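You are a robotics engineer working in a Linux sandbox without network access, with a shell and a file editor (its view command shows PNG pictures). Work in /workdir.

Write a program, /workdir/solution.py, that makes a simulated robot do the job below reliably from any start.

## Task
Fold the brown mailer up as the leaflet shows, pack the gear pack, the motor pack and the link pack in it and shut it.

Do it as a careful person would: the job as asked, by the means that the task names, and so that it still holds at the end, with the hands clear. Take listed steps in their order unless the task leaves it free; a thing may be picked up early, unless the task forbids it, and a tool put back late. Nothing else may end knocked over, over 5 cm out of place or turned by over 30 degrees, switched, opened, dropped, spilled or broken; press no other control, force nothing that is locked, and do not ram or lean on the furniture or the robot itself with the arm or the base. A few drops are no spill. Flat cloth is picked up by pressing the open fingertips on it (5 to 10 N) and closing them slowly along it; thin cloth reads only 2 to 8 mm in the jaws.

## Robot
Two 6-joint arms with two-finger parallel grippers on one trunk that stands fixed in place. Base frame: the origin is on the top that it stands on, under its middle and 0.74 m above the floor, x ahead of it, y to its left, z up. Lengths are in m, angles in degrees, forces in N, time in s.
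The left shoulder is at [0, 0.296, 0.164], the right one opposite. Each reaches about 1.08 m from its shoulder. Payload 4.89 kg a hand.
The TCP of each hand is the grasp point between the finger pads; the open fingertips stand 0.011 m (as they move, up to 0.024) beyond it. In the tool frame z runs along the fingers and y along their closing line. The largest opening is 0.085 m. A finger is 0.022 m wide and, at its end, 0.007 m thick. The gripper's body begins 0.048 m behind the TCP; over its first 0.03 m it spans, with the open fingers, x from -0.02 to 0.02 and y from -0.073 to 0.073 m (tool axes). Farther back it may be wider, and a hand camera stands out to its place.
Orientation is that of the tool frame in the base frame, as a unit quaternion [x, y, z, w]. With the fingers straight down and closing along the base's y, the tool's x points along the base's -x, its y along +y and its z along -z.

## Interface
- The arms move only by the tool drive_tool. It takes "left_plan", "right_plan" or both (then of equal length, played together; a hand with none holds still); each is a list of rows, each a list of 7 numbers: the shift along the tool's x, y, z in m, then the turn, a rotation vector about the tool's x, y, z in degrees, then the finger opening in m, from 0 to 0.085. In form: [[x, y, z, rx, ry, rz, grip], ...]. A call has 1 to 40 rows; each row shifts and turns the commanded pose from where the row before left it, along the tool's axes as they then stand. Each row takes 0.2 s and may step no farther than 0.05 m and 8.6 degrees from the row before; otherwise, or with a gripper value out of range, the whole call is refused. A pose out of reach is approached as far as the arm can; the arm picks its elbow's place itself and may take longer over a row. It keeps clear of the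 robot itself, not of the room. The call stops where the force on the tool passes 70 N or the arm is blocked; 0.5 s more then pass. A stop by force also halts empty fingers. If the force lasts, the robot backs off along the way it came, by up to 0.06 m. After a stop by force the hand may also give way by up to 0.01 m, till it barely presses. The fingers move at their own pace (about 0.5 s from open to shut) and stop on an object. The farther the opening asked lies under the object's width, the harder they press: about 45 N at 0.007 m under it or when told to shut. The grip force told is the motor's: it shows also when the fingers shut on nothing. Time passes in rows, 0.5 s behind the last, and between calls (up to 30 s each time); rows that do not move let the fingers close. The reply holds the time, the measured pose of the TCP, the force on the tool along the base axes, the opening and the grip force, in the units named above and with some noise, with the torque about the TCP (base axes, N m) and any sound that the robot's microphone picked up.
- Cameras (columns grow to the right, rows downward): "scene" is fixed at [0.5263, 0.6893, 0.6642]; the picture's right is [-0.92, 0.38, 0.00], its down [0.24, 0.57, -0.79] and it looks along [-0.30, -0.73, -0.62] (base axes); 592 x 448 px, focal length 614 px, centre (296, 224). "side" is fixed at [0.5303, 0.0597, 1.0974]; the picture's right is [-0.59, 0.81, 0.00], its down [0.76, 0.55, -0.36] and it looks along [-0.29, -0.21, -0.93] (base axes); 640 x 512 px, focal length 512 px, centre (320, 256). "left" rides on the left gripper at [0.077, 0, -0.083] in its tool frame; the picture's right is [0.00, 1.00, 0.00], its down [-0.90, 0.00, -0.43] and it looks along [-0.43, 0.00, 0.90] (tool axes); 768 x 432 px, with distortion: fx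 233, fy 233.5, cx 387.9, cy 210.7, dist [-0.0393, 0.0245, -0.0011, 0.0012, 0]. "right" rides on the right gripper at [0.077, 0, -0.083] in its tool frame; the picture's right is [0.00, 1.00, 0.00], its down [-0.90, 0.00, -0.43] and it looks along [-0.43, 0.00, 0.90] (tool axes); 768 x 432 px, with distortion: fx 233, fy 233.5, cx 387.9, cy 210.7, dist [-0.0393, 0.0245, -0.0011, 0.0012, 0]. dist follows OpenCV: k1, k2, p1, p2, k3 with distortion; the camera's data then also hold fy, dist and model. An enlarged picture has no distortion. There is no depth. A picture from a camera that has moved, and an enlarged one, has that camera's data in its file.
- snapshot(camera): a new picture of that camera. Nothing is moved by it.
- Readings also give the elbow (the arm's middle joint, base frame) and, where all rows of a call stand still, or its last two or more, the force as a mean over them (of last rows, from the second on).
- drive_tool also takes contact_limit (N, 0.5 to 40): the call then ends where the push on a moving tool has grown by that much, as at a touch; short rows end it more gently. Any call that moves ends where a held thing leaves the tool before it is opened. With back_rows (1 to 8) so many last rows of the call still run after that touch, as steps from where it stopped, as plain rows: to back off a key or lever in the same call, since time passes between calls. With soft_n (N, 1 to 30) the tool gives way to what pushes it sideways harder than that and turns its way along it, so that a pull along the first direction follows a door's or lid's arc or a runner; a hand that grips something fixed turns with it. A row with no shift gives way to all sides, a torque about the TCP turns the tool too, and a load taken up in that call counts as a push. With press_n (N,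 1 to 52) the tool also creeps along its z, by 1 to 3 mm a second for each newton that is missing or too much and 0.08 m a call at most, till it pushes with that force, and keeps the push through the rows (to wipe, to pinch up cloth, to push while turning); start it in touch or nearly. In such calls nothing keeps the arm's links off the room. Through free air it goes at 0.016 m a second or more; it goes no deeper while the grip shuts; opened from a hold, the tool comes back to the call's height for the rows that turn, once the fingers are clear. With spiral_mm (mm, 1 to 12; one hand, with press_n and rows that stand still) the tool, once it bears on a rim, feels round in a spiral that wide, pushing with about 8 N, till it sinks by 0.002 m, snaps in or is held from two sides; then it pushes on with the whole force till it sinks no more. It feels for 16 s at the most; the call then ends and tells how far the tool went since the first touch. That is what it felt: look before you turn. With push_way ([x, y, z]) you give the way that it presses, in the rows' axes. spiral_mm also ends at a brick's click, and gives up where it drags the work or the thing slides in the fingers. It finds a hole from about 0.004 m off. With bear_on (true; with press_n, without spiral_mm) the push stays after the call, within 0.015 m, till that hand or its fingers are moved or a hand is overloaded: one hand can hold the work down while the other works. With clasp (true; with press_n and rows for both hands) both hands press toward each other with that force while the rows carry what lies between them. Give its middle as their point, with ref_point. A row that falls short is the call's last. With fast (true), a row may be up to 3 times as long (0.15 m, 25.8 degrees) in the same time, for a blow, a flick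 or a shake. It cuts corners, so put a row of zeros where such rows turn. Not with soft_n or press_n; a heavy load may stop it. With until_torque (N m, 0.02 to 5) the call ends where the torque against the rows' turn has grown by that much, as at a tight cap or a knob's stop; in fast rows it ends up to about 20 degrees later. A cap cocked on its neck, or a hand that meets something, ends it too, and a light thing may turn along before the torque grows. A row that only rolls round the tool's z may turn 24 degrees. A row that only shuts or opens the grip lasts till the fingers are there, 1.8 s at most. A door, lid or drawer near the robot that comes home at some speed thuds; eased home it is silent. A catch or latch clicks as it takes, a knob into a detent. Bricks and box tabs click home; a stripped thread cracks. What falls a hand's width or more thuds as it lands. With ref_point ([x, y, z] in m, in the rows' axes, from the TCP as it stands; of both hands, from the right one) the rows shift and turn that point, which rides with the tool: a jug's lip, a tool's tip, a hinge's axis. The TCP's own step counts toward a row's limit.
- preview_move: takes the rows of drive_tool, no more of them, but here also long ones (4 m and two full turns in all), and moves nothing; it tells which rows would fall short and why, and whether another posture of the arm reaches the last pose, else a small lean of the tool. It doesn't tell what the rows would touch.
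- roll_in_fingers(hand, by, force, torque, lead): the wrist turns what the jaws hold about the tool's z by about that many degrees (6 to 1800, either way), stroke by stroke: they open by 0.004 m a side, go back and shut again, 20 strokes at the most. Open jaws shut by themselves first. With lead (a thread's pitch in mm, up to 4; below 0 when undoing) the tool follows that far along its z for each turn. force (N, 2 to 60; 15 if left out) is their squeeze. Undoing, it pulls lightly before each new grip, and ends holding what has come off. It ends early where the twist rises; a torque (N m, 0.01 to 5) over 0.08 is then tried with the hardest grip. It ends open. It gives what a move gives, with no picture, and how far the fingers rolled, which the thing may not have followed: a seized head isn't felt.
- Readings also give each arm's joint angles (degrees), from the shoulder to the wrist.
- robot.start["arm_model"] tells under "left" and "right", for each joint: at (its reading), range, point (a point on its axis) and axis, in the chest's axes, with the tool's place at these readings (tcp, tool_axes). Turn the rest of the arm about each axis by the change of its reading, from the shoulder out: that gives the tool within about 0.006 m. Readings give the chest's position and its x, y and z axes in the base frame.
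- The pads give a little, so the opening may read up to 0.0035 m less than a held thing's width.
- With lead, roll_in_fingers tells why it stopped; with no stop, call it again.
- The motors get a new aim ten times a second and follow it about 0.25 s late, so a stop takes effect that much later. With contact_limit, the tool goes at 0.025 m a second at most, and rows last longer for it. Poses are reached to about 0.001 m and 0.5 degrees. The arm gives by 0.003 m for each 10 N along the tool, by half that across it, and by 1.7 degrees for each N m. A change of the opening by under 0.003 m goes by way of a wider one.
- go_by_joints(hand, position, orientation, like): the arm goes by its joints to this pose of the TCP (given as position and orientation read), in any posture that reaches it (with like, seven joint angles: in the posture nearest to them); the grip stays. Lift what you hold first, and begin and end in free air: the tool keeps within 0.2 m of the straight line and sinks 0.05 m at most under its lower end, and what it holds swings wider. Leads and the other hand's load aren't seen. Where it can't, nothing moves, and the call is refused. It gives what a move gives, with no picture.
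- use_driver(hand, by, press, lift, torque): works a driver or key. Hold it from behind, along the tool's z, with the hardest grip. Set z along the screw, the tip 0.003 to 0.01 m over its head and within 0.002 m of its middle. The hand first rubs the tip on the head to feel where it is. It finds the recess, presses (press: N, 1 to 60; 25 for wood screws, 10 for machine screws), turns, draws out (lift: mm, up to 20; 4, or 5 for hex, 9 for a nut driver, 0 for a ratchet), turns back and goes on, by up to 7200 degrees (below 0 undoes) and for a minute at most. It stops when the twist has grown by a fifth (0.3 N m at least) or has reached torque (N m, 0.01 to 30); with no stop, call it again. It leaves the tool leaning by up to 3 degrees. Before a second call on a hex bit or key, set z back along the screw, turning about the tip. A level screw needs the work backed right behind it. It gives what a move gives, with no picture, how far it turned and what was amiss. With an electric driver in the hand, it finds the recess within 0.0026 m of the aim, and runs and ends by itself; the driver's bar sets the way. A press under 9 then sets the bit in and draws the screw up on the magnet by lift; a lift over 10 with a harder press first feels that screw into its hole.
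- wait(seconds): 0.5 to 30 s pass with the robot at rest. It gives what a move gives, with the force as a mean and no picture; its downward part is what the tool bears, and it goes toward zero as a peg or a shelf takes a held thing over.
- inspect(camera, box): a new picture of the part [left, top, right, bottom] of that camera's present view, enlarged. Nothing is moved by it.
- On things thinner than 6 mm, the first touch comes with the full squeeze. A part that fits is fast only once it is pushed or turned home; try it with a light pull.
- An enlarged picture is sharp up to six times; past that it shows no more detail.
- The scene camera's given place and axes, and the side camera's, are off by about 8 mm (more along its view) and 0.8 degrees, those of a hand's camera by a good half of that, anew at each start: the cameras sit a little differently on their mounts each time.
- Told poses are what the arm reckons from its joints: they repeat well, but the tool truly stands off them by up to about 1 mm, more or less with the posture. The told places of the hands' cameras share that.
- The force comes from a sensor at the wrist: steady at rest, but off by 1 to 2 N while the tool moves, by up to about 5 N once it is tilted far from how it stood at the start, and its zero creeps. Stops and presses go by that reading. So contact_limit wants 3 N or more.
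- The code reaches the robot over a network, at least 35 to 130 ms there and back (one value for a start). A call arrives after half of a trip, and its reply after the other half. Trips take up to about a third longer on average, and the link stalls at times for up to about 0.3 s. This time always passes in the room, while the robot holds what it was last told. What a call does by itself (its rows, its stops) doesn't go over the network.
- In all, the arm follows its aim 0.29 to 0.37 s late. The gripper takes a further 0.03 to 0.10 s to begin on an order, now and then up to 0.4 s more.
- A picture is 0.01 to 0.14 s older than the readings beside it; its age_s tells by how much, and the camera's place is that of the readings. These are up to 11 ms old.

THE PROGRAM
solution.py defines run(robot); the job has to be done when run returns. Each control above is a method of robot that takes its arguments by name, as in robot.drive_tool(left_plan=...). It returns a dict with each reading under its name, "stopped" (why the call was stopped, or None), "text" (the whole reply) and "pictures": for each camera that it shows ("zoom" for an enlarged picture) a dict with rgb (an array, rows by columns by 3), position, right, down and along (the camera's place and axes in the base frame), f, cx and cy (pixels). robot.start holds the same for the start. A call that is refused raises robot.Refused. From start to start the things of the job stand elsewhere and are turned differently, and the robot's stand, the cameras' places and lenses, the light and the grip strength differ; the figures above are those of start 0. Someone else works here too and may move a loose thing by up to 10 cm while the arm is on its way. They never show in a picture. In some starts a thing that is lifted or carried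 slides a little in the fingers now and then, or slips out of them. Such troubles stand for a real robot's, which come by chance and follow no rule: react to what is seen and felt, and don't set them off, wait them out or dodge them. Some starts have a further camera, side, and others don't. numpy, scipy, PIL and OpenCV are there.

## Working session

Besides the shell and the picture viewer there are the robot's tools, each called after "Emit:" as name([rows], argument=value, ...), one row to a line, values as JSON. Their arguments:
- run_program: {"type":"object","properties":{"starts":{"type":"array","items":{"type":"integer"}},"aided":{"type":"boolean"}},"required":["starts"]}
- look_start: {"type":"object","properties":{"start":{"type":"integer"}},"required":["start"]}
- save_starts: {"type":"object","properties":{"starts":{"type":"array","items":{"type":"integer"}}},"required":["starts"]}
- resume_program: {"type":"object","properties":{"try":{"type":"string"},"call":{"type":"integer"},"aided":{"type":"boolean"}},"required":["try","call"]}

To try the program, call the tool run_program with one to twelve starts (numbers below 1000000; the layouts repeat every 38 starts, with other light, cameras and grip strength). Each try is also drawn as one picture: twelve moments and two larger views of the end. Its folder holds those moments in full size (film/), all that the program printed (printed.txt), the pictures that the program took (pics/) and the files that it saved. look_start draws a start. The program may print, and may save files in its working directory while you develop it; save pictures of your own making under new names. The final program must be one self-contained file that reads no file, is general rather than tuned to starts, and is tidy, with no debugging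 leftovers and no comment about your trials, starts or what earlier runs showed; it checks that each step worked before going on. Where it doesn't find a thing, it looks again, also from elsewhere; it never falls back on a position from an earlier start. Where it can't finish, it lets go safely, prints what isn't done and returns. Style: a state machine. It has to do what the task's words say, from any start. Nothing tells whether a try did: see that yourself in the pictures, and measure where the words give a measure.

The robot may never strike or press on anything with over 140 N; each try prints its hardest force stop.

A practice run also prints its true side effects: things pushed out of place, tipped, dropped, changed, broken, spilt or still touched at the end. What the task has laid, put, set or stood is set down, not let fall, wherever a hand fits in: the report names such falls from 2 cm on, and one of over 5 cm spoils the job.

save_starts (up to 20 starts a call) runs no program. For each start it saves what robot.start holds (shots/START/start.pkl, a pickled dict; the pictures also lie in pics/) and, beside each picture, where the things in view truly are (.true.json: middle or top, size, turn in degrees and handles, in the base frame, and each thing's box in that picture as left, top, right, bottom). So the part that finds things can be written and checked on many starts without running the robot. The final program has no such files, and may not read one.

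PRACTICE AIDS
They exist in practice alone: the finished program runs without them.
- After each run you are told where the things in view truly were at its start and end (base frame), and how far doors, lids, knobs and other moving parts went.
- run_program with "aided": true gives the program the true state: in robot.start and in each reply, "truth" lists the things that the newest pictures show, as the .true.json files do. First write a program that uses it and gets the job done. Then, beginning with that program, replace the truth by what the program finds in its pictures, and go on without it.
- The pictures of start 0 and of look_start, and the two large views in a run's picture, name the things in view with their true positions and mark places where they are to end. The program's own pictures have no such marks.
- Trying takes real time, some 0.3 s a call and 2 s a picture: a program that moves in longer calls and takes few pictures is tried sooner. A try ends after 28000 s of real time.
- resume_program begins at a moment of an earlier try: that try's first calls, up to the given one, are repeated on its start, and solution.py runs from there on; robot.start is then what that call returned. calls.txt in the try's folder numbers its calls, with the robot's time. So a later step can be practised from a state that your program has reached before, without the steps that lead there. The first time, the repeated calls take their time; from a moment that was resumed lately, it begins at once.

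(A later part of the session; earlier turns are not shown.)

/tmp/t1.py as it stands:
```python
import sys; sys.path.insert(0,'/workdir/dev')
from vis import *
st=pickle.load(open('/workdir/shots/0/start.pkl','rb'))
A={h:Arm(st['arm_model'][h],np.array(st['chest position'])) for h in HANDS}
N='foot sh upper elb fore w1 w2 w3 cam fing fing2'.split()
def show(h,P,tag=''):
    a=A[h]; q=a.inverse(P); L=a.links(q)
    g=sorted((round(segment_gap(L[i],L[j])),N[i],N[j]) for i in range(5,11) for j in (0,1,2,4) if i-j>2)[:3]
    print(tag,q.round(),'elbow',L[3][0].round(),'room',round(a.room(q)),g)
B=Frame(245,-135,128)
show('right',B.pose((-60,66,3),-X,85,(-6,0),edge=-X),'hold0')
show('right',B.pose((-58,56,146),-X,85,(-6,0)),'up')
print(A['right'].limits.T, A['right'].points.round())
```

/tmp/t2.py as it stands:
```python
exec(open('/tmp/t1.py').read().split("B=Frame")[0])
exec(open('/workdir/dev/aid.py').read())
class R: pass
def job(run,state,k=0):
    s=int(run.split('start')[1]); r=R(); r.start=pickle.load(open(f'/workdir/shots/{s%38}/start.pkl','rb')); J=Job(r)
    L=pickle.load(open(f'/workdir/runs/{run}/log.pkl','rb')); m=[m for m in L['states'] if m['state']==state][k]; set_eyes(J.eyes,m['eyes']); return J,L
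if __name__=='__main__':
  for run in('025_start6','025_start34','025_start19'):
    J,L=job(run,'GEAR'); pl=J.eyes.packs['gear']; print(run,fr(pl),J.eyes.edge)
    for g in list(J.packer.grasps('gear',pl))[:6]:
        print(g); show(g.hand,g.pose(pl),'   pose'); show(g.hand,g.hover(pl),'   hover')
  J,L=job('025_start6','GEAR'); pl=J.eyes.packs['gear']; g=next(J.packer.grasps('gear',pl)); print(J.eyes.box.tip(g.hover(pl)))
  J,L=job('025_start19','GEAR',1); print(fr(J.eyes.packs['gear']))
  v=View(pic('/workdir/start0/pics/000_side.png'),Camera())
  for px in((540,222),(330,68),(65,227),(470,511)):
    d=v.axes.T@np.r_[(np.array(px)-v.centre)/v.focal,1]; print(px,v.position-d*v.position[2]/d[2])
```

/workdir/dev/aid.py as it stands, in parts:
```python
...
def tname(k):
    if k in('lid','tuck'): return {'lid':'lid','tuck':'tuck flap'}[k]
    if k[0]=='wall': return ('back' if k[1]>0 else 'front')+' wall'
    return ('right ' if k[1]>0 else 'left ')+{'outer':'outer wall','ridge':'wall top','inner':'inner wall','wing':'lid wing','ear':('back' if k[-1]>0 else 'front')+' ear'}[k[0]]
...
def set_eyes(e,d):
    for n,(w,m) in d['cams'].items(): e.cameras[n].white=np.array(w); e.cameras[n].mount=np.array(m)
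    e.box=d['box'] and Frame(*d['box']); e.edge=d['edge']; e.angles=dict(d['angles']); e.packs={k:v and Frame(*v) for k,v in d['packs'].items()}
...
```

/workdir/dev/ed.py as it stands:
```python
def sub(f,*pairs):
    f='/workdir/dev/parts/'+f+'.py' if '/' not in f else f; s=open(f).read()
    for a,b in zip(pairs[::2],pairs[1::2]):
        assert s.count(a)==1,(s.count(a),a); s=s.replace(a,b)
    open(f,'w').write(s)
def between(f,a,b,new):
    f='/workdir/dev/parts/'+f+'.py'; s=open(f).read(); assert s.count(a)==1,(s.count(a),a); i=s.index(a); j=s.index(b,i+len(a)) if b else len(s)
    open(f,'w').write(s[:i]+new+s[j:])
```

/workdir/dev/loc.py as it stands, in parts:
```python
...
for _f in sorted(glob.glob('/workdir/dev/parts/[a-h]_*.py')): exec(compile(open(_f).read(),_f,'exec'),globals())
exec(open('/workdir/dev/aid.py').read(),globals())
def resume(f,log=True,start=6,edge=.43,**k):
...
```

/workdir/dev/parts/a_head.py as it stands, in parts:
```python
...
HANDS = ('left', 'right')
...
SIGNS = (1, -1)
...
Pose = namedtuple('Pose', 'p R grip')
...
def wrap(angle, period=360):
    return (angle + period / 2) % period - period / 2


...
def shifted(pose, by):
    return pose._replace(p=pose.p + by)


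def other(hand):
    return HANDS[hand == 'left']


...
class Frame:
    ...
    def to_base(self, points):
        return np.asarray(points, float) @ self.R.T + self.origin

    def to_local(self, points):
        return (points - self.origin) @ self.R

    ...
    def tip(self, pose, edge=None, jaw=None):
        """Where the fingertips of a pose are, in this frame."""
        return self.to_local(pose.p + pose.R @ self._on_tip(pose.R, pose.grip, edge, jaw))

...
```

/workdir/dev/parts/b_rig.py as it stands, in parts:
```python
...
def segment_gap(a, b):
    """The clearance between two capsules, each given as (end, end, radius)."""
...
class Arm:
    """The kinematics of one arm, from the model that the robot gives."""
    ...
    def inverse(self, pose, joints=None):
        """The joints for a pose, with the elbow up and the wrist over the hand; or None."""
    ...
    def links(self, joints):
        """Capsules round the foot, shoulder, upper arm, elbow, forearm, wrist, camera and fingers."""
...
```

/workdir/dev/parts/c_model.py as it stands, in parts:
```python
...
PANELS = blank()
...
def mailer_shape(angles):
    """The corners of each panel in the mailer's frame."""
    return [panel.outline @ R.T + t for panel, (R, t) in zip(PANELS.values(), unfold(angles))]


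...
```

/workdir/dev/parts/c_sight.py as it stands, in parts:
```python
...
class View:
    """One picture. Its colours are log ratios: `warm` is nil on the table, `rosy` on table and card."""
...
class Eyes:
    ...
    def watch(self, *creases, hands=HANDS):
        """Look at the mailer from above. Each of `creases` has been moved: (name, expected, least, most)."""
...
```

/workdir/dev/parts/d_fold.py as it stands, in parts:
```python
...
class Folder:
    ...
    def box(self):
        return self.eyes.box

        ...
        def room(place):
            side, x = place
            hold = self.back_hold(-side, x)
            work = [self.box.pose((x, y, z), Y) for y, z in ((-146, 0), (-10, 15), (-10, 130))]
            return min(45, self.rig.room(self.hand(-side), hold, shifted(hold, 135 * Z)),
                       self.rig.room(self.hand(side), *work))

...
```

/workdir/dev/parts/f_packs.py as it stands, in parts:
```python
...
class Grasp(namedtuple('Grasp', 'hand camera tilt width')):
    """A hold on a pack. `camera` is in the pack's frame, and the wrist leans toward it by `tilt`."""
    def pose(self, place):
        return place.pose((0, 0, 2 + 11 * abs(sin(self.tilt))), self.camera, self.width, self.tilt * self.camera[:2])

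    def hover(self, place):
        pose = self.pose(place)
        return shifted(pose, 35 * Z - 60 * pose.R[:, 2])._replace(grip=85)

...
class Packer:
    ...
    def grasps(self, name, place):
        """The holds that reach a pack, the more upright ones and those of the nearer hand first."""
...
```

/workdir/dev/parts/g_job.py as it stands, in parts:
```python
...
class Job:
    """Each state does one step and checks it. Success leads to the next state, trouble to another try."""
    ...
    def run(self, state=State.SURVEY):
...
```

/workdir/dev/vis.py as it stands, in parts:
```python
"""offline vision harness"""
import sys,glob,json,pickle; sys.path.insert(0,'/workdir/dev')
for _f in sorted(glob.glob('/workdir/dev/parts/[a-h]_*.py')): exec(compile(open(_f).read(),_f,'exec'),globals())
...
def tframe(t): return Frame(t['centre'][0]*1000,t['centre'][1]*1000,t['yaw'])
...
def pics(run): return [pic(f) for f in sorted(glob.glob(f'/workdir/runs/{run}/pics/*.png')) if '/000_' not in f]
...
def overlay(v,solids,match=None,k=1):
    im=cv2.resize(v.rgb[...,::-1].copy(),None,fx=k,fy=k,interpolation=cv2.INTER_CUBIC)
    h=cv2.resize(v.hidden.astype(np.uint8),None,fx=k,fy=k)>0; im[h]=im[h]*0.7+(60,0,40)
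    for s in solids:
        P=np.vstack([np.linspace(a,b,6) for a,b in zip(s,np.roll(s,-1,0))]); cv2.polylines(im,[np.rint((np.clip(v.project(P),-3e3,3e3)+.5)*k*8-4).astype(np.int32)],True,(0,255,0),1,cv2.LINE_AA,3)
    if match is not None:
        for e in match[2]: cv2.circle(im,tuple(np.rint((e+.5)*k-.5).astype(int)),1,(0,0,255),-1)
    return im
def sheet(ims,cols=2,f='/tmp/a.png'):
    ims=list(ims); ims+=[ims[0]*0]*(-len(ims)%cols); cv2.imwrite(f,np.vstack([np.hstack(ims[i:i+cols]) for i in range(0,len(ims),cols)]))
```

Emit:
run_program(starts=[0,34,7,22], aided=true)

```text
start 0: the program ran to its end; ended at 482 s after 276 calls; force stops 0; side effects: none; picture: runs/027_start0/film.png
truly, at the start (base frame, m): brown mailer middle [0.245, -0.135, 0.002], turned 128.0 degrees; gear pack middle [0.276, -0.502, 0.008], turned 122.0 degrees; brown mailer inside top [0.242, -0.138, 0.003], turned 128.0 degrees; motor pack middle [0.227, 0.138, 0.009], turned -25.0 degrees; link pack middle [0.197, 0.305, 0.008], turned 176.0 degrees; brown mailer front wall middle [0.326, -0.072, 0.002], turned to 0.0 degrees (shut 90.0, open 0.0); brown mailer left front ear middle [0.408, -0.179, 0.002], turned to -0.0 degrees (shut 90.0, open 0.0); brown mailer right front ear middle [0.242, 0.034, 0.002], turned to -0.0 degrees (shut 90.0, open 0.0); brown mailer left inner wall middle [0.382, -0.312, 0.002], turned to 0.0 degrees (shut 90.0, open 0.0); brown mailer left outer wall middle [0.334, -0.25, 0.002], turned to 0.0 degrees (shut 90.0, open 0.0); brown mailer left wall top middle [0.358, -0.281, 0.002], turned to 0.0 degrees (shut 90.0, open 0.0)
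truly, at the end (base frame, m): brown mailer middle [0.331, -0.003, 0.002], turned -90.0 degrees; gear pack middle [0.335, -0.06, 0.011], turned 179.0 degrees; brown mailer inside top [0.335, -0.003, 0.003], turned -90.0 degrees; motor pack middle [0.4, 0.4, 0.009], turned 180.0 degrees; link pack middle [0.197, 0.305, 0.008], turned 176.0 degrees; brown mailer left wall top middle [0.331, 0.102, 0.074], turned to 93.0 degrees (shut 90.0, open 0.0); brown mailer left front ear middle [0.295, 0.102, 0.036], turned to 89.6 degrees (shut 90.0, open 0.0); brown mailer left outer wall middle [0.331, 0.105, 0.038], turned to 89.6 degrees (shut 90.0, open 0.0); brown mailer left inner wall middle [0.331, 0.098, 0.038], turned to 86.4 degrees (shut 90.0, open 0.0); brown mailer left back ear middle [0.371, 0.102, 0.039], turned to 89.6 degrees (shut 90.0, open 0.0); brown mailer left lid wing middle [0.455, 0.121, 0.116], turned to 0.1 degrees (shut 90.0, open 0.0); brown mailer front wall middle [0.265, -0.003, 0.038], turned to 91.0 degrees (shut 90.0, open 0.0); brown mailer back wall middle [0.401, -0.003, 0.038], turned to 85.1 degrees (shut 90.0, open 0.0); brown mailer lid middle [0.454, -0.003, 0.115], turned to -45.8 degrees (shut 90.0, open 0.0); brown mailer tuck flap middle [0.53, -0.003, 0.177], turned to -1.0 degrees (shut 90.0, open 0.0)
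truly, parts that move: brown mailer front wall turns from 90 (shut) to 0 (open) degrees: 0 at the start, 0 to 160.7 on the way, 91 at the end; brown mailer left front ear turns from 90 (shut) to 0 (open) degrees: -0 at the start, -75.9 to 149.7 on the way, 89.6 at the end; brown mailer right front ear turns from 90 (shut) to 0 (open) degrees: -0 at the start, -75.9 to 151.6 on the way, 89.6 at the end; brown mailer left inner wall turns from 90 (shut) to 0 (open) degrees: 0 at the start, -0.4 to 108.8 on the way, 86.4 at the end; brown mailer left outer wall turns from 90 (shut) to 0 (open) degrees: 0 at the start, -0.1 to 90.4 on the way, 89.6 at the end; brown mailer left wall top turns from 90 (shut) to 0 (open) degrees: 0 at the start, 0 to 93.3 on the way, 93 at the end; brown mailer left back ear turns from 90 (shut) to 0 (open) degrees: 0 at the start, -78.1 to 147.5 on the way, 89.6 at the end; brown mailer back wall turns from 90 (shut) to 0 (open) degrees: -0 at the start, -0 to 161.4 on the way, 85.1 at the end

start 34: the program ran to its end; ended at 381 s after 212 calls; force stops 0; side effects: none; picture: runs/027_start34/film.png
truly, at the start (base frame, m): brown mailer middle [0.26, -0.001, 0.002], turned 99.0 degrees; gear pack middle [0.228, -0.367, 0.008], turned 108.0 degrees; brown mailer inside top [0.256, -0.002, 0.003], turned 99.0 degrees; motor pack middle [0.28, 0.397, 0.009], turned -139.0 degrees; link pack middle [0.035, 0.277, 0.008], turned -103.0 degrees; brown mailer left front ear middle [0.382, -0.118, 0.002], turned to -0.0 degrees (shut 90.0, open 0.0); brown mailer front wall middle [0.361, 0.016, 0.002], turned to 0.0 degrees (shut 90.0, open 0.0); brown mailer left outer wall middle [0.283, -0.144, 0.002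], turned to 0.0 degrees (shut 90.0, open 0.0); brown mailer left wall top middle [0.289, -0.183, 0.002], turned to 0.0 degrees (shut 90.0, open 0.0); brown mailer left inner wall middle [0.296, -0.222, 0.002], turned to 0.0 degrees (shut 90.0, open 0.0); brown mailer right front ear middle [0.338, 0.149, 0.002], turned to -0.0 degrees (shut 90.0, open 0.0)
truly, at the end (base frame, m): brown mailer middle [0.329, 0.002, 0.002], turned -90.0 degrees; gear pack middle [0.228, -0.367, 0.008], turned 108.0 degrees; brown mailer inside top [0.333, 0.002, 0.003], turned -90.0 degrees; motor pack middle [0.28, 0.397, 0.009], turned -139.0 degrees; link pack middle [0.035, 0.277, 0.008], turned -103.0 degrees; brown mailer left wall top middle [0.329, 0.107, 0.074], turned to 92.7 degrees (shut 90.0, open 0.0); brown mailer right wall top middle [0.329, -0.103, 0.075], turned to 90.1 degrees (shut 90.0, open 0.0); brown mailer left lid wing middle [0.452, 0.127, 0.117], turned to 0.2 degrees (shut 90.0, open 0.0); brown mailer right lid wing middle [0.452, -0.122, 0.117], turned to 0.2 degrees (shut 90.0, open 0.0); brown mailer left outer wall middle [0.329, 0.111, 0.038], turned to 89.6 degrees (shut 90.0, open 0.0); brown mailer right outer wall middle [0.329, -0.106, 0.038], turned to 89.6 degrees (shut 90.0, open 0.0); brown mailer left front ear middle [0.293, 0.107, 0.036], turned to 89.6 degrees (shut 90.0, open 0.0); brown mailer right front ear middle [0.294, -0.103, 0.036], turned to 89.6 degrees (shut 90.0, open 0.0); brown mailer left inner wall middle [0.329, 0.104, 0.038], turned to 86.7 degrees (shut 90.0, open 0.0); brown mailer right inner wall middle [0.329, -0.099, 0.039], turned to 89.4 degrees (shut 90.0, open 0.0); brown mailer left back ear middle [0.368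, 0.107, 0.039], turned to 89.6 degrees (shut 90.0, open 0.0)
truly, parts that move: brown mailer left front ear turns from 90 (shut) to 0 (open) degrees: -0 at the start, -76.6 to 150.1 on the way, 89.6 at the end; brown mailer front wall turns from 90 (shut) to 0 (open) degrees: 0 at the start, 0 to 160.9 on the way, 91 at the end; brown mailer left outer wall turns from 90 (shut) to 0 (open) degrees: 0 at the start, -0.1 to 90.3 on the way, 89.6 at the end; brown mailer left wall top turns from 90 (shut) to 0 (open) degrees: 0 at the start, 0 to 93.3 on the way, 92.7 at the end; brown mailer left inner wall turns from 90 (shut) to 0 (open) degrees: 0 at the start, -0.1 to 109.4 on the way, 86.7 at the end; brown mailer right front ear turns from 90 (shut) to 0 (open) degrees: -0 at the start, -76.6 to 150.8 on the way, 89.6 at the end; brown mailer right wall top turns from 90 (shut) to 0 (open) degrees: 0 at the start, 0 to 91.1 on the way, 90.1 at the end; brown mailer right inner wall turns from 90 (shut) to 0 (open) degrees: 0 at the start, -0.3 to 120.5 on the way, 89.4 at the end

start 7: the program ran to its end; ended at 599 s after 327 calls; force stops 0; side effects: none; picture: runs/027_start7/film.png
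truly, at the start (base frame, m): brown mailer middle [0.306, 0.119, 0.002], turned 74.0 degrees; gear pack middle [0.054, -0.158, 0.008], turned -97.0 degrees; brown mailer inside top [0.303, 0.12, 0.003], turned 74.0 degrees; motor pack middle [0.338, 0.456, 0.009], turned -112.0 degrees; link pack middle [0.239, 0.377, 0.008], turned 121.0 degrees; brown mailer front wall middle [0.405, 0.091, 0.002], turned to 0.0 degrees (shut 90.0, open 0.0); brown mailer left front ear middle [0.367, -0.039, 0.002], turned to -0.0 degrees (shut 90.0, open 0.0); brown mailer right front ear middle [0.441, 0.221, 0.002], turned to -0.0 degrees (shut 90.0, open 0.0); brown mailer left outer wall middle [0.266, -0.02, 0.002], turned to 0.0 degrees (shut 90.0, open 0.0); brown mailer left wall top middle [0.255, -0.059, 0.002], turned to 0.0 degrees (shut 90.0, open 0.0); brown mailer right outer wall middle [0.346, 0.258, 0.002], turned to -0.0 degrees (shut 90.0, open 0.0); brown mailer left inner wall middle [0.245, -0.097, 0.002], turned to 0.0 degrees (shut 90.0, open 0.0); brown mailer right wall top middle [0.357, 0.297, 0.002], turned to 0.0 degrees (shut 90.0, open 0.0); brown mailer back wall middle [0.207, 0.147, 0.002], turned to -0.0 degrees (shut 90.0, open 0.0); brown mailer left back ear middle [0.171, 0.017, 0.002], turned to 0.0 degrees (shut 90.0, open 0.0); brown mailer right inner wall middle [0.368, 0.334, 0.002], turned to 0.0 degrees (shut 90.0, open 0.0)
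truly, at the end (base frame, m): brown mailer middle [0.329, 0.01, 0.002], turned -86.0 degrees; gear pack middle [0.332, -0.049, 0.011], turned 3.0 degrees; brown mailer inside top [0.333, 0.01, 0.003], turned -86.0 degrees; motor pack middle [0.33, 0.015, 0.012], turned 3.0 degrees; link pack middle [0.327, 0.075, 0.011], turned -177.0 degrees; brown mailer left lid wing middle [0.394, 0.139, 0.14], turned to 0.1 degrees (shut 90.0, open 0.0); brown mailer right lid wing middle [0.38, -0.081, 0.14], turned to 95.9 degrees (shut 90.0, open 0.0); brown mailer left wall top middle [0.323, 0.115, 0.074], turned to 92.6 degrees (shut 90.0, open 0.0); brown mailer right wall top middle [0.336, -0.095, 0.075], turned to 89.2 degrees (shut 90.0, open 0.0); brown mailer tuck flap middle [0.401, 0.015, 0.237], turned to 0.4 degrees (shut 90.0, open 0.0); brown mailer left outer wall middle [0.322, 0.118, 0.038], turned to 89.6 degrees (shut 90.0, open 0.0); brown mailer left front ear middle [0.287, 0.113, 0.036], turned to 89.6 degrees (shut 90.0, open 0.0); brown mailer left inner wall middle [0.323, 0.111, 0.038], turned to 86.8 degrees (shut 90.0, open 0.0); brown mailer right front ear middle [0.3, -0.097, 0.036], turned to 89.6 degrees (shut 90.0, open 0.0); brown mailer right outer wall middle [0.336, -0.098, 0.038], turned to 89.6 degrees (shut 90.0, open 0.0); brown mailer right inner wall middle [0.335, -0.091, 0.039], turned to 90.2 degrees (shut 90.0, open 0.0)
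truly, parts that move: brown mailer front wall turns from 90 (shut) to 0 (open) degrees: 0 at the start, 0 to 161.1 on the way, 91 at the end; brown mailer left front ear turns from 90 (shut) to 0 (open) degrees: -0 at the start, -77.1 to 152.4 on the way, 89.6 at the end; brown mailer right front ear turns from 90 (shut) to 0 (open) degrees: -0 at the start, -77.1 to 152.2 on the way, 89.6 at the end; brown mailer left outer wall turns from 90 (shut) to 0 (open) degrees: 0 at the start, -0.1 to 90.4 on the way, 89.6 at the end; brown mailer left wall top turns from 90 (shut) to 0 (open) degrees: 0 at the start, 0 to 93.4 on the way, 92.6 at the end; brown mailer right outer wall turns from 90 (shut) to 0 (open) degrees: -0 at the start, -0.1 to 90.4 on the way, 89.6 at the end; brown mailer left inner wall turns from 90 (shut) to 0 (open) degrees: 0 at the start, 0 to 109.2 on the way, 86.8 at the end; brown mailer right wall top turns from 90 (shut) to 0 (open) degrees: 0 at the start, 0 to 90.5 on the way, 89.2 at the end

start 22: the program ran to its end; ended at 659 s after 348 calls; force stops 0; side effects: none; picture: runs/027_start22/film.png
truly, at the start (base frame, m): brown mailer middle [0.266, 0.051, 0.002], turned 103.0 degrees; gear pack middle [0.278, -0.314, 0.008], turned 86.0 degrees; brown mailer inside top [0.262, 0.05, 0.003], turned 103.0 degrees; motor pack middle [0.339, 0.41, 0.009], turned 13.0 degrees; link pack middle [0.19, 0.406, 0.008], turned -94.0 degrees; brown mailer left front ear middle [0.396, -0.057, 0.002], turned to -0.0 degrees (shut 90.0, open 0.0); brown mailer front wall middle [0.366, 0.075, 0.002], turned to 0.0 degrees (shut 90.0, open 0.0); brown mailer left outer wall middle [0.299, -0.09, 0.002], turned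 to 0.0 degrees (shut 90.0, open 0.0); brown mailer left wall top middle [0.309, -0.129, 0.002], turned to 0.0 degrees (shut 90.0, open 0.0); brown mailer left inner wall middle [0.318, -0.167, 0.002], turned to 0.0 degrees (shut 90.0, open 0.0); brown mailer right front ear middle [0.334, 0.206, 0.002], turned to -0.0 degrees (shut 90.0, open 0.0); brown mailer right inner wall middle [0.214, 0.269, 0.002], turned to 0.0 degrees (shut 90.0, open 0.0); brown mailer right wall top middle [0.223, 0.231, 0.002], turned to 0.0 degrees (shut 90.0, open 0.0); brown mailer left back ear middle [0.198, -0.104, 0.002], turned to 0.0 degrees (shut 90.0, open 0.0)
truly, at the end (base frame, m): brown mailer middle [0.337, 0.013, 0.002], turned -81.0 degrees; gear pack middle [0.355, -0.041, 0.011], turned -177.0 degrees; brown mailer inside top [0.341, 0.014, 0.003], turned -81.0 degrees; motor pack middle [0.345, 0.022, 0.012], turned -176.0 degrees; link pack middle [0.334, 0.082, 0.011], turned -174.0 degrees; brown mailer left wall top middle [0.32, 0.117, 0.074], turned to 91.9 degrees (shut 90.0, open 0.0); brown mailer right wall top middle [0.354, -0.091, 0.075], turned to 90.8 degrees (shut 90.0, open 0.0); brown mailer left lid wing middle [0.318, 0.106, 0.056], turned to 94.8 degrees (shut 90.0, open 0.0); brown mailer right lid wing middle [0.349, -0.08, 0.056], turned to 95.5 degrees (shut 90.0, open 0.0); brown mailer left outer wall middle [0.32, 0.12, 0.038], turned to 89.6 degrees (shut 90.0, open 0.0); brown mailer left inner wall middle [0.321, 0.113, 0.038], turned to 87.5 degrees (shut 90.0, open 0.0); brown mailer right front ear middle [0.318, -0.096, 0.037], turned to 89.6 degrees (shut 90.0, open 0.0); brown mailer left back ear middle [0.355, 0.123, 0.036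], turned to 89.6 degrees (shut 90.0, open 0.0); brown mailer left front ear middle [0.284, 0.111, 0.037], turned to 89.6 degrees (shut 90.0, open 0.0); brown mailer right outer wall middle [0.355, -0.094, 0.038], turned to 89.6 degrees (shut 90.0, open 0.0); brown mailer right inner wall middle [0.354, -0.087, 0.038], turned to 88.6 degrees (shut 90.0, open 0.0)
truly, parts that move: brown mailer left front ear turns from 90 (shut) to 0 (open) degrees: -0 at the start, -77.1 to 150.7 on the way, 89.6 at the end; brown mailer front wall turns from 90 (shut) to 0 (open) degrees: 0 at the start, 0 to 161.1 on the way, 89.9 at the end; brown mailer left outer wall turns from 90 (shut) to 0 (open) degrees: 0 at the start, -0.1 to 90.4 on the way, 89.6 at the end; brown mailer left wall top turns from 90 (shut) to 0 (open) degrees: 0 at the start, 0 to 92.3 on the way, 91.9 at the end; brown mailer left inner wall turns from 90 (shut) to 0 (open) degrees: 0 at the start, -0.5 to 123.8 on the way, 87.5 at the end; brown mailer right front ear turns from 90 (shut) to 0 (open) degrees: -0 at the start, -77.1 to 151.4 on the way, 89.6 at the end; brown mailer right inner wall turns from 90 (shut) to 0 (open) degrees: 0 at the start, -0.3 to 119.8 on the way, 88.6 at the end; brown mailer right wall top turns from 90 (shut) to 0 (open) degrees: 0 at the start, 0 to 91.7 on the way, 90.8 at the end
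```

```bash
cd /workdir; W=170 dev/p 4 | grep -E "== /|Trouble|Error|END|Not done" | cut -c1-220; dev/scanrep
```

```text
== /workdir/runs/027_start0/
Trouble with packing the link pack: the right hand fell short of its aim
Trouble with packing the link pack: the right hand fell short of its aim
Trouble with packing the link pack: the right hand fell short of its aim
Trouble with packing the link pack: the right hand fell short of its aim
Not done: packing the link pack, packing the motor pack, folding the right wing in, folding the left wing in, tucking the lid in
END brown(331,-3,2,-90,0) gear (335,-60,11,179,0) motor(400,400,9,180,0) link (197,305,8,176,0) FW=91 LFE=90 RFE=90 LIW=86 LOW=90 LWT=93 LBE=90 BW=85 ROW=90 L=-46 RIW=90 
== /workdir/runs/027_start22/
Trouble with rolling the left inner wall over: the inner wall does not come down
Trouble with folding the right wing in: the wing stands at only 24 degrees
END brown(337,13,2,-81,0) gear (355,-41,11,-177,0) motor(345,22,12,-176,0) link (334,82,11,-174,0) LFE=90 FW=90 LOW=90 LWT=92 LIW=88 RFE=90 RIW=89 RWT=91 LBE=90 ROW=90 RB
== /workdir/runs/027_start34/
Trouble with packing the gear pack: there is no way to move the gear pack
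Trouble with packing the gear pack: there is no way to move the gear pack
Trouble with packing the gear pack: there is no way to move the gear pack
Trouble with packing the gear pack: there is no way to move the gear pack
Not done: packing the gear pack, packing the link pack, packing the motor pack, folding the right wing in, folding the left wing in, tucking the lid in
END brown(329,2,2,-90,0) gear (228,-367,8,108,0) motor(280,397,9,-139,0) link (35,277,8,-103,0) LFE=90 FW=91 LOW=90 LWT=93 LIW=87 RFE=90 RWT=90 RIW=89 ROW=90 LBE=90 RBE=9
== /workdir/runs/027_start7/
Trouble with folding the right wing in: the wing stands at only 71 degrees
Trouble with folding the right wing in: the wing stands at only 70 degrees
Trouble with folding the right wing in: the wing stands at only 73 degrees
Trouble with folding the right wing in: the wing stands at only 71 degrees
Not done: folding the right wing in, folding the left wing in, tucking the lid in
END brown(329,10,2,-86,0) gear (332,-49,11,3,0) motor(330,15,12,3,0) link (327,75,11,-177,0) FW=91 LFE=90 RFE=90 LOW=90 LWT=93 ROW=90 LIW=87 RWT=89 BW=85 LBE=90 RIW=90 RB
0 RIGHT_WING 238  {'Lw3-Rfing': 18, 'Lw3-Rw2': 8} | 1 RIGHT_WING 238   | 2 RIGHT_WING 251   | 3 RIGHT_WING 252   | 4 RIGHT_WING 251   | 5 RIGHT_WING 264   | 6 RIGHT_WING 251   | 7 RIGHT_WING 225   | 8 RIGHT_WING 251   | 9 RIGHT_WING 238   | 10 RIGHT_WING 252   | 11 RIGHT_WING 251   | 12 RIGHT_WING 264   | 13 RIGHT_WING 239   | 14 RIGHT_WING 239   | 15 RIGHT_WING 238   | 16 BACK_WALL 109 {'raising the back wall: stopped in row 2: force': 3, 'raising the back wall: stopped in row 1: force': 1} {'right fing-pole': -7, 'right fing-clamp': -12, 'right w3-pole': 2} | 17 GEAR 214 {'packing the gear pack: there is no way to move the gear pack': 4}  | 18 RIGHT_WING 252   | 19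 RIGHT_WING 225   | 20 RIGHT_WING 251   | 21 RIGHT_WING 239   | 22 RIGHT_WING 251   | 23 RIGHT_WING 251   | 24 RIGHT_WING 251   | 25 FRONT_WALL 95 {'raising the front wall: the finger did not get under the rim': 4}  | 26 RIGHT_WING 251   | 27 RIGHT_WING 238   | 28 RIGHT_WING 238   | 29 RIGHT_WING 264   | 30 FRONT_WALL 9 {'raising the front wall: stopped in row 2: force': 2, 'raising the front wall: stopped in row 1: force': 2} {'Lw3-Rcam': -45, 'Lw3-Rfing': -47} | 31 RIGHT_WING 251   | 32 RIGHT_WING 251   | 33 RIGHT_WING 251  {'Lsh-Rcam': 23, 'right cam-clamp': 24, 'right cam-sh': -25, 'right w2-upper': 6} | 34 GEAR 201 {'packing the gear pack: there is no way to move the gear pack': 4}  | 35 RIGHT_WING 251   | 36 RIGHT_WING 252   | 37 RIGHT_WING 264   | 
```

```bash
cd /workdir
cat > dev/g <<'E'
#!/bin/bash
# dev/g run from to : lines of calls from..to
sed 's/ *$//' /workdir/runs/$1/printed.txt | awk -v a=$2 -v b=$3 '$1~/^[0-9]+$/{n=$1} n>=a&&n<=b' | sed 's/  */ /g' | cut -c1-${W:-170} | grep -v '^ *$'
E
chmod +x dev/g; grep -E "^==" runs/027_start22/printed.txt | tr '\n' ' '; echo; dev/g 027_start22 282 350; grep -B6 -A10 "does not come down" runs/027_start22/printed.txt | sed 's/  */ /g' | cut -c1-150
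```

```text
== SURVEY 0 == FRONT_WALL 9 == BACK_WALL 44 == RIGHT_EARS 65 == LEFT_EARS 84 == LEFT_OUTER 102 == RIGHT_OUTER 125 == RIGHT_INNER 148 == LEFT_INNER 171 == LEFT_INNER 188 == GEAR 214 == LINK 229 == MOTOR 257 == RIGHT_WING 273 == RIGHT_WING 301 == LEFT_WING 314 == SHUT 327 
282 534s hold_lid L(-14.9,66.6,294.3) F(-0,-1,2) w85 | L=5
283 535s hold_lid L(-14.7,68.0,244.4) F(0,-1,2) w85 |
284 537s hold_lid L(-14.4,73.7,212.9) F(0,-2,1) w14 |
285 538s pinch L(-14.4,73.7,213.1) F(0,-2,2) w3 | L=4 TF=0
286 541s fold_wing R(180.5,130.1,156.0) F(1,-4,2) w0 | brown(331,8,2,-89,0) gear (337,-52,11,-179,0) motor(333,11,12,-179,0) link (335,72,11,-179,0)
287 542s fold_wing R(135.1,108.4,156.2) F(1,-3,1) w0 |
288 550s fold_wing R(53.8,50.2,156.0) F(2,-4,1) w0 | brown(327,9,2,-89,0) gear (332,-52,11,-179,0) motor(328,12,12,-179,0) link (331,73,11,-179,0) L=2 TF=2 RLW=162
289 552s fold_wing R(163.3,3.6,156.6) F(0,-3,1) w0 | brown(327,8,2,-89,0) RLW=94
290 553s release L(-16.0,77.3,214.1) F(-0,-1,1) w40 | TF=1
291 554s let_go L(-16.3,77.0,298.0) F(-0,-1,1) w40 |
292 557s look_from L(-173.0,-10.6,219.0) F(-0,-1,1) w85 R(172.2,-76.8,220.5) F(0,-0,1) w85 | brown(343,12,2,-79,0) gear (361,-41,11,-176,0) motor(350,20,12,-175,0) link (
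 SEE (342,12,280.2) q=0.76 err(-0.4,-1.0,-0.8) L=7/4 RBE=82/90 RFE=84/90 RLW=24/94 LBE=83/90 LFE=86/90
Trouble with folding the right wing in: the wing stands at only 24 degrees
295 558s release R(172.4,-76.8,220.0) F(0,-0,0) w85 |
296 559s let_go R(172.2,-77.6,230.1) F(0,-0,0) w85 |
297 560s release L(-173.0,-10.5,219.1) F(-0,-1,2) w85 |
298 561s let_go L(-172.7,-10.8,229.6) F(-0,-1,2) w85 |
299 562s look_from L(-170.7,1.7,220.9) F(-0,-1,1) w85 R(170.8,-64.7,219.8) F(-0,-1,1) w85 |
 SEE (342,12,280.2) q=0.80 err(-0.2,-0.5,-0.8) RBE=84/90 RFE=85/90 RLW=24/94 LBE=84/90 LFE=86/90
== RIGHT_WING 301
302 564s hold_lid L(-13.9,72.7,294.6) F(-0,-1,2) w85 |
303 566s hold_lid L(-14.3,72.4,245.4) F(-1,-1,2) w85 |
304 567s hold_lid L(-13.9,72.1,213.1) F(0,-2,1) w14 |
305 569s pinch L(-14.8,72.9,213.4) F(0,-1,1) w3 | brown(342,12,2,-80,0) motor(349,20,12,-175,0) L=3 TF=0
306 571s fold_wing R(181.4,128.3,156.3) F(-0,-4,2) w0 | brown(343,12,2,-80,0) gear (361,-40,11,-177,0) motor(350,21,12,-176,0) link (339,81,11,-173,0)
307 572s fold_wing R(135.9,106.4,156.8) F(0,-3,1) w0 |
308 580s fold_wing R(54.0,44.1,156.3) F(1,-4,1) w0 | brown(344,13,2,-80,0) gear (362,-40,11,-177,0) motor(351,21,12,-175,0) link (340,81,11,-173,0) RLW=161
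309 582s fold_wing R(164.6,-3.5,156.6) F(-0,-3,1) w0 | L=4 TF=-0 RLW=96
310 584s release L(-14.3,70.7,215.2) F(0,-1,1) w40 | motor(351,21,12,-176,0)
311 585s let_go L(-14.4,70.6,298.4) F(0,-1,1) w40 |
312 587s look_from L(-169.8,-2.1,220.1) F(1,-1,3) w85 R(172.8,-62.5,220.6) F(0,-0,1) w85 | motor(351,21,12,-175,0)
 SEE (344,13,279.8) q=0.83 err(-0.1,0.0,-0.2) L=5/5 RBE=84/90 RFE=85/90 RLW=89/96 LBE=84/90 LFE=86/90
== LEFT_WING 314
315 590s hold_lid R(15.2,69.8,294.8) F(0,-1,2) w85 |
316 591s hold_lid R(15.0,70.5,245.3) F(0,-0,1) w85 |
317 593s hold_lid R(15.5,72.5,212.9) F(1,-1,1) w14 |
318 594s pinch R(15.5,72.5,213.1) F(0,-1,1) w3 | motor(351,21,12,-176,0) L=3 TF=1
319 597s fold_wing L(-181.1,128.2,156.5) F(-0,-1,1) w0 | motor(351,22,12,-176,0) link (341,82,11,-174,0)
320 598s fold_wing L(-135.8,106.4,156.5) F(0,-1,1) w0 |
321 606s fold_wing L(-53.4,48.4,156.1) F(-2,-1,4) w0 | brown(341,12,2,-80,0) gear (359,-41,11,-177,0) motor(347,21,12,-176,0) link (337,81,11,-174,0) LLW=162 L=2 TF=2
322 608s fold_wing L(-163.4,-0.7,156.4) F(-0,-0,2) w0 | brown(342,13,2,-80,0) gear (360,-40,11,-177,0) motor(348,21,12,-176,0) link (338,81,11,-174,0) LLW=94
323 609s release R(15.5,74.1,215.0) F(1,-1,1) w40 | motor(349,21,12,-176,0)
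324 610s let_go R(15.6,73.8,298.3) F(0,-1,0) w40 |
325 613s look_from L(-169.2,1.4,220.1) F(-0,0,2) w85 R(171.7,-58.9,219.6) F(0,-1,1) w85 |
 SEE (342,13,279.5) q=0.85 err(-0.2,-0.1,-0.5) L=2/2 RBE=84/90 RFE=86/90 RLW=89/96 LBE=84/90 LFE=86/90 LLW=91/94
== SHUT 327
328 616s back_stop L(-169.0,113.1,63.5) F(-3,0,-2) w0 |
329 617s back_stop L(0.4,97.0,53.2) F(-2,0,-2) w0 |
330 619s back_stop L(0.1,76.0,53.5) F(-2,1,-2) w0 |
331 621s hold_lid R(15.6,79.9,295.5) F(0,-2,1) w85 |
332 622s hold_lid R(15.6,77.8,245.4) F(-0,-2,1) w85 |
333 624s hold_lid R(15.7,71.4,239.4) F(0,-1,1) w14 |
334 625s pinch R(15.9,72.3,239.7) F(1,-2,1) w3 | brown(341,13,2,-80,0) gear (359,-40,11,-177,0) motor(348,22,12,-176,0) link (338,82,11,-174,0) L=3 TF=0
335 630s fold_tuck R(17.2,126.5,182.3) F(1,-2,8) w3 | brown(339,14,8,-80,5) gear (358,-39,16,-177,5) motor(347,22,17,-176,5) link (337,82,17,-174,5) L=-31 TF=115
336 632s fold_tuck R(15.6,22.7,214.1) F(1,-2,7) w3 | brown(339,13,2,-81,0) gear (357,-40,11,-178,0) motor(346,22,12,-176,0) link (336,82,11,-174,0) L=10 TF=66
337 634s fold_tuck R(15.0,-23.4,228.1) F(1,-3,2) w30 | gear (357,-40,11,-177,0) L=6 TF=62
338 638s shut R(0.2,84.2,184.9) F(-1,-1,4) w75 |
339 644s shut R(0.9,-39.8,97.0) F(0,-1,2) w41 stopped in row 25 (right hand): the held thing left the tool; the commanded pose is now th | brown(347,15,2,-81,0) gear (364
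340 645s shut R(1.0,-39.9,96.9) F(1,-1,4) w40 |
341 651s shut R(0.9,-41.9,82.9) F(1,4,18) w49 | brown(338,14,2,-81,0) gear (356,-41,11,-178,0) motor(346,23,12,-176,0) link (335,83,11,-174,0) FW=90 LLW=95 BW=91 L=82 TF=
342 652s let_go R(0.6,-42.8,100.8) F(0,-1,1) w44 stopped in row 2 (right hand): the held thing left the tool; the commanded pose is now the | brown(337,13,2,-81,0) gear (
343 653s let_go R(-0.0,-41.1,127.8) F(0,-1,1) w44 |
344 656s leave_back L(-250.3,132.8,53.4) F(-3,0,-2) w0 |
345 657s leave_back L(-281.3,152.3,109.9) F(-1,-1,-1) w0 |
346 659s look_from L(-170.1,1.1,220.0) F(0,-1,1) w85 R(173.3,-53.8,219.1) F(-0,-1,1) w85 |
 SEE (336,13,279.1) q=0.76 err(-0.1,-0.6,0.1) L=80/81 TF=96/97 RBE=86/90 RFE=86/90 RLW=89/96 LBE=86/90 LFE=86/90 LLW=91/95
The mailer is folded, packed and shut.
END brown(337,13,2,-81,0) gear (355,-41,11,-177,0) motor(345,22,12,-176,0) link (334,82,11,-174,0) LFE=90 FW=90 LOW=90 LWT=92 LIW=88 RFE=90 RIW=89 RWT=91 LBE=90 ROW=90 RB
174 342s hold_down R(104.3,0.6,75.5) F(1,-4,30) w65 | ROW=90
175 344s roll_side L(-216.2,20.3,68.6) F(-5,-1,14) w0 | LOW=-0 LWT=8 LIW=66 RWT=89
176 346s roll_side L(-227.9,19.1,56.1) F(0,-0,1) w52 | brown(328,0,2,-90,0) LOW=13 LWT=5 LIW=31
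177 349s roll_side L(-88.4,19.1,64.9) F(-2,1,7) w58 | brown(329,-2,2,-90,0) LFE=89 LOW=81 LWT=16 LIW=93 RIW=90 LBE=88
178 351s roll_side L(-89.9,19.6,40.0) F(21,-9,47) w64 | LOW=87 LWT=25 LIW=115 RWT=90 LBE=89
179 353s roll_side L(-89.8,19.8,39.6) F(32,-3,43) w65 | brown(330,4,2,-90,0) LWT=27 LIW=112 RIW=88 RWT=91 ROW=90
Trouble with rolling the left inner wall over: the inner wall does not come down
180 354s release R(109.3,-3.1,74.3) F(-6,-1,14) w84 | brown(331,6,2,-90,0) LWT=28 LIW=111
181 355s let_go R(112.1,-3.3,112.0) F(0,-0,1) w80 stopped in row 4 (right hand): the held thing left the tool; the commanded pose is now the | brown(3
182 357s let_go R(110.6,-2.1,206.9) F(-0,-0,0) w80 | brown(330,7,12,-90,5) LWT=47 LIW=98
183 359s release L(-86.4,20.7,51.9) F(-1,-4,22) w78 | brown(331,12,10,-89,5) LOW=84 LWT=50 LIW=78
184 360s let_go L(-95.9,20.2,194.3) F(-1,-1,0) w79 | brown(332,9,2,-89,0) LFE=88 LOW=47 LWT=26 LIW=64 LBE=85 L=-46
185 362s let_go L(-89.4,19.9,207.8) F(-1,-1,1) w79 | 
186 364s look_from L(-171.4,-32.9,219.9) F(-0,-1,1) w85 R(187.8,-39.4,218.8) F(-0,-0,0) w85 | 
 SEE (331,9,270.7) q=0.77 err(0.1,-1.3,-0.3) RBE=82/90 RFE=86/90 LWT=16/26 LIW=27/64
== LEFT_INNER 188
189 365s hold_down R(105.1,-1.6,105.4) F(0,-1,1) w60 | 
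```

```bash
cd /workdir && grep -A5 "== LINK" runs/027_start0/printed.txt | sed 's/  */ /g' | cut -c1-150 | grep -E "approach" | head -8; dev/g 027_start22 103 173 | grep -E "LIW|SEE|pry|TOUCH" | cut -c1-130 | head -24; cat > /tmp/t8.py <<'E'
exec(open('/tmp/t2.py').read().split("if __name__")[0])
def why(J,g,pl):
    h=g.hand; out={}; q=None; hv=g.hover(pl)
    for P in(g.pose(pl),hv,shifted(hv,max(135-hv.p[2],0)*Z)):
        q=A[h].inverse(P,q)
        if q is None: return [(-99,'ik')]
        L=A[h].links(q); O=J.packer.resting[other(h)]
        G={N[i]+'-'+N[j]:segment_gap(L[i],L[j]) for i in range(5,11) for j in (0,1,2,4) if i-j>2}
        G.update({N[i]+'-O'+N[j]:segment_gap(L[i],O[j]) for i in range(2,11) for j in range(11)}); G['room']=A[h].room(q)+.01
        for k,v in G.items(): out[k]=min(out.get(k,999),round(v))
    return sorted((v,k) for k,v in out.items())[:2]
if __name__=='__main__':
  J,L=job('027_start0','LINK'); pl=J.eyes.packs['link']
  for g in list(J.packer.grasps('link',pl))[:5]: print(g.hand,g.camera,g.tilt,J.eyes.box.tip(g.hover(pl)),why(J,g,pl))
  J,L=job('027_start34','GEAR'); pl=J.eyes.packs['gear']
  for h in HANDS:
    for sg in SIGNS: print(h,sg,[(t,*why(J,Grasp(h,sg*X,t,55.),pl)[0]) for t in range(-60,61,20)])
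E
python3 /tmp/t8.py
```

```text
222 420s approach L(-453.7,207.4,321.2) F(0,0,-0) w85 | 
223 423s approach R(-306.3,-111.0,109.2) F(1,1,-1) w85 | 
237 437s approach L(-452.7,209.6,319.5) F(-0,0,-0) w85 | 
238 441s approach R(-305.6,-109.6,106.6) F(0,1,-1) w82 | 
252 454s approach L(-452.9,209.4,319.3) F(-0,1,-1) w85 | 
253 457s approach R(-307.1,-111.6,106.8) F(1,1,-1) w82 | 
268 472s approach L(-452.7,209.0,319.9) F(-0,0,-0) w85 | 
269 475s approach R(-306.4,-112.9,104.4) F(0,0,-1) w84 | 
108 219s rub_up L(-278.0,9.0,0.2) F(-1,-1,1) w0 TOUCH |
109 221s rub_up L(-270.1,9.3,0.2) F(-3,-0,1) w0 TOUCH |
111 226s rub_up L(-239.4,9.6,58.4) F(-3,0,2) w0 | LWT=15 LIW=42
112 227s rub_up L(-290.4,9.5,25.1) F(-1,-1,1) w0 | LWT=1 LIW=17
118 238s raise_side L(-208.9,-1.2,33.0) F(-3,0,1) w0 | LOW=14 LWT=9 LIW=33
119 243s raise_side L(-90.4,-1.0,95.8) F(-4,-0,2) w0 | LFE=90 LOW=90 LWT=18 LIW=41 LBE=91
120 246s raise_side L(-212.9,-0.9,65.0) F(-0,-0,1) w0 | LFE=88 LOW=46 LWT=6 LIW=21 LBE=85
 SEE (326,0,270.0) q=0.90 err(-0.2,-0.2,0.0) RFE=84/88 LOW=44/46 LIW=24/21
131 260s rub_up R(276.8,9.8,-0.1) F(-0,-0,1) w0 TOUCH |
132 262s rub_up R(269.8,9.3,0.0) F(1,-0,1) w0 TOUCH |
 SEE (326,0,270.1) q=0.82 err(-0.1,-0.3,0.1) RFE=84/88 ROW=47/46 RIW=22/21 LIW=24/21
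 SEE (326,-0,270.3) q=0.77 err(0.5,-1.3,0.3) RBE=83/90 ROW=90/90 LWT=10/6 LIW=26/20
left [1. 0. 0.] -30 [-307.1  -97.6  103.3] [(42, 'cam-sh'), (42, 'room')]
left [1. 0. 0.] -40 [-306.6  -87.6   97.8] [(59, 'room'), (67, 'cam-sh')]
right [-1. -0. -0.] 20 [-307.6 -108.7  106.7] [(36, 'w3-Osh'), (39, 'fing-Osh')]
left [1. 0. 0.] -50 [-306.2  -79.    90.5] [(69, 'room'), (76, 'fing-foot')]
right [-1. -0. -0.] 30 [-307.1  -97.6  103.3] [(50, 'fing-Osh'), (57, 'w3-Osh')]
left 1 [(-60, -99, 'ik'), (-40, -99, 'ik'), (-20, -99, 'ik'), (0, -3, 'w2-Oupper'), (20, -8, 'fing2-Osh'), (40, -31, 'fing2-Osh'), (60, -49, 'fing2-Osh')]
left -1 [(-60, -49, 'fing-Osh'), (-40, -31, 'fing-Osh'), (-20, -8, 'fing-Osh'), (0, -3, 'w2-Oupper'), (20, -99, 'ik'), (40, -99, 'ik'), (60, -99, 'ik')]
right 1 [(-60, 14, 'fing2-sh'), (-40, -23, 'cam-sh'), (-20, -37, 'cam-sh'), (0, -35, 'room'), (20, -67, 'room'), (40, -10, 'room'), (60, 36, 'room')]
right -1 [(-60, 6, 'cam-fore'), (-40, -10, 'room'), (-20, -67, 'room'), (0, -35, 'room'), (20, -4, 'fing-sh'), (40, 4, 'fing-sh'), (60, 14, 'fing-sh')]
```

```bash
cd /workdir && cat > dev/rw.py <<'E'
"""replay watches offline: rw.py run [indices to draw]"""
import sys; sys.path.insert(0,'/workdir/dev')
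from vis import *
exec(open('/workdir/dev/aid.py').read())
class R: pass
def load(run):
    s=int(run.split('start')[1]); r=R(); r.start=pickle.load(open(f'/workdir/shots/{s%38}/start.pkl','rb'))
    return Job(r),pickle.load(open(f'/workdir/runs/{run}/log.pkl','rb')),pics(run)
def view(e,L,ps,i):
    P=L['looks'][i][1]; v=View(ps[i],e.cameras[ps[i]['name']],P and Pose(*P)); v.rgb=ps[i]['rgb']; return v
def truth(L,i):
    T=L['looks'][i][2]; return tframe(T['brown mailer']),{k:T.get(tname(k),{}).get('now',0) for k in PANELS if k!='floor'}
def short(n): return ''.join(w[0] for w in tname(n).split()).upper()
def replay(J,L,ps,w,creases=None):
    k,st,cr,kw=L['watch'][w]; e=J.eyes; set_eyes(e,st); n=len(kw.get('hands',HANDS)); cr=creases or cr
    V=[view(e,L,ps,i) for i in range(k,k+n)]; e.look_from=lambda *a,**k:V
    try: e.watch(*cr,**kw)
    except Trouble as t: print(t)
    if 'brown mailer' in L['looks'][k][2]:
        B,A=truth(L,k+n-1); print(w,B.to_local(e.box.origin)[:2].round(1),round(wrap(e.box.yaw-B.yaw),1),*[f'{short(c)}={e.angles[c]:.0f}/{A[c]:.0f}' for c in A if abs(e.angles[c]-A[c])>7 or c in[x[0] for x in cr]])
    return V
if __name__=='__main__':
    J,L,ps=load(sys.argv[1]); ims=[]
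    for w in map(int,sys.argv[2:]):
        V=replay(J,L,ps,w); e=J.eyes
        ims+=[overlay(v,[e.box.to_base(p) for p in mailer_shape(e.angles)],k=2)[250:,330:1230] for v in V]
    sheet(ims)
E
python3 dev/rw.py 027_start7 -1; cp /tmp/a.png /tmp/b.png;  python3 dev/rw.py 027_start22 -1; python3 -c "
import cv2,numpy as np
cv2.imwrite('/tmp/a.png',np.vstack([cv2.imread('/tmp/b.png'),cv2.imread('/tmp/a.png')]))"
```

```text
-1 [-0.9 -1.8] -0.7 L=11/5 RLW=71/96 LLW=-7/0
-1 [-0.1 -0.6] 0.1 L=80/81 TF=96/97
```

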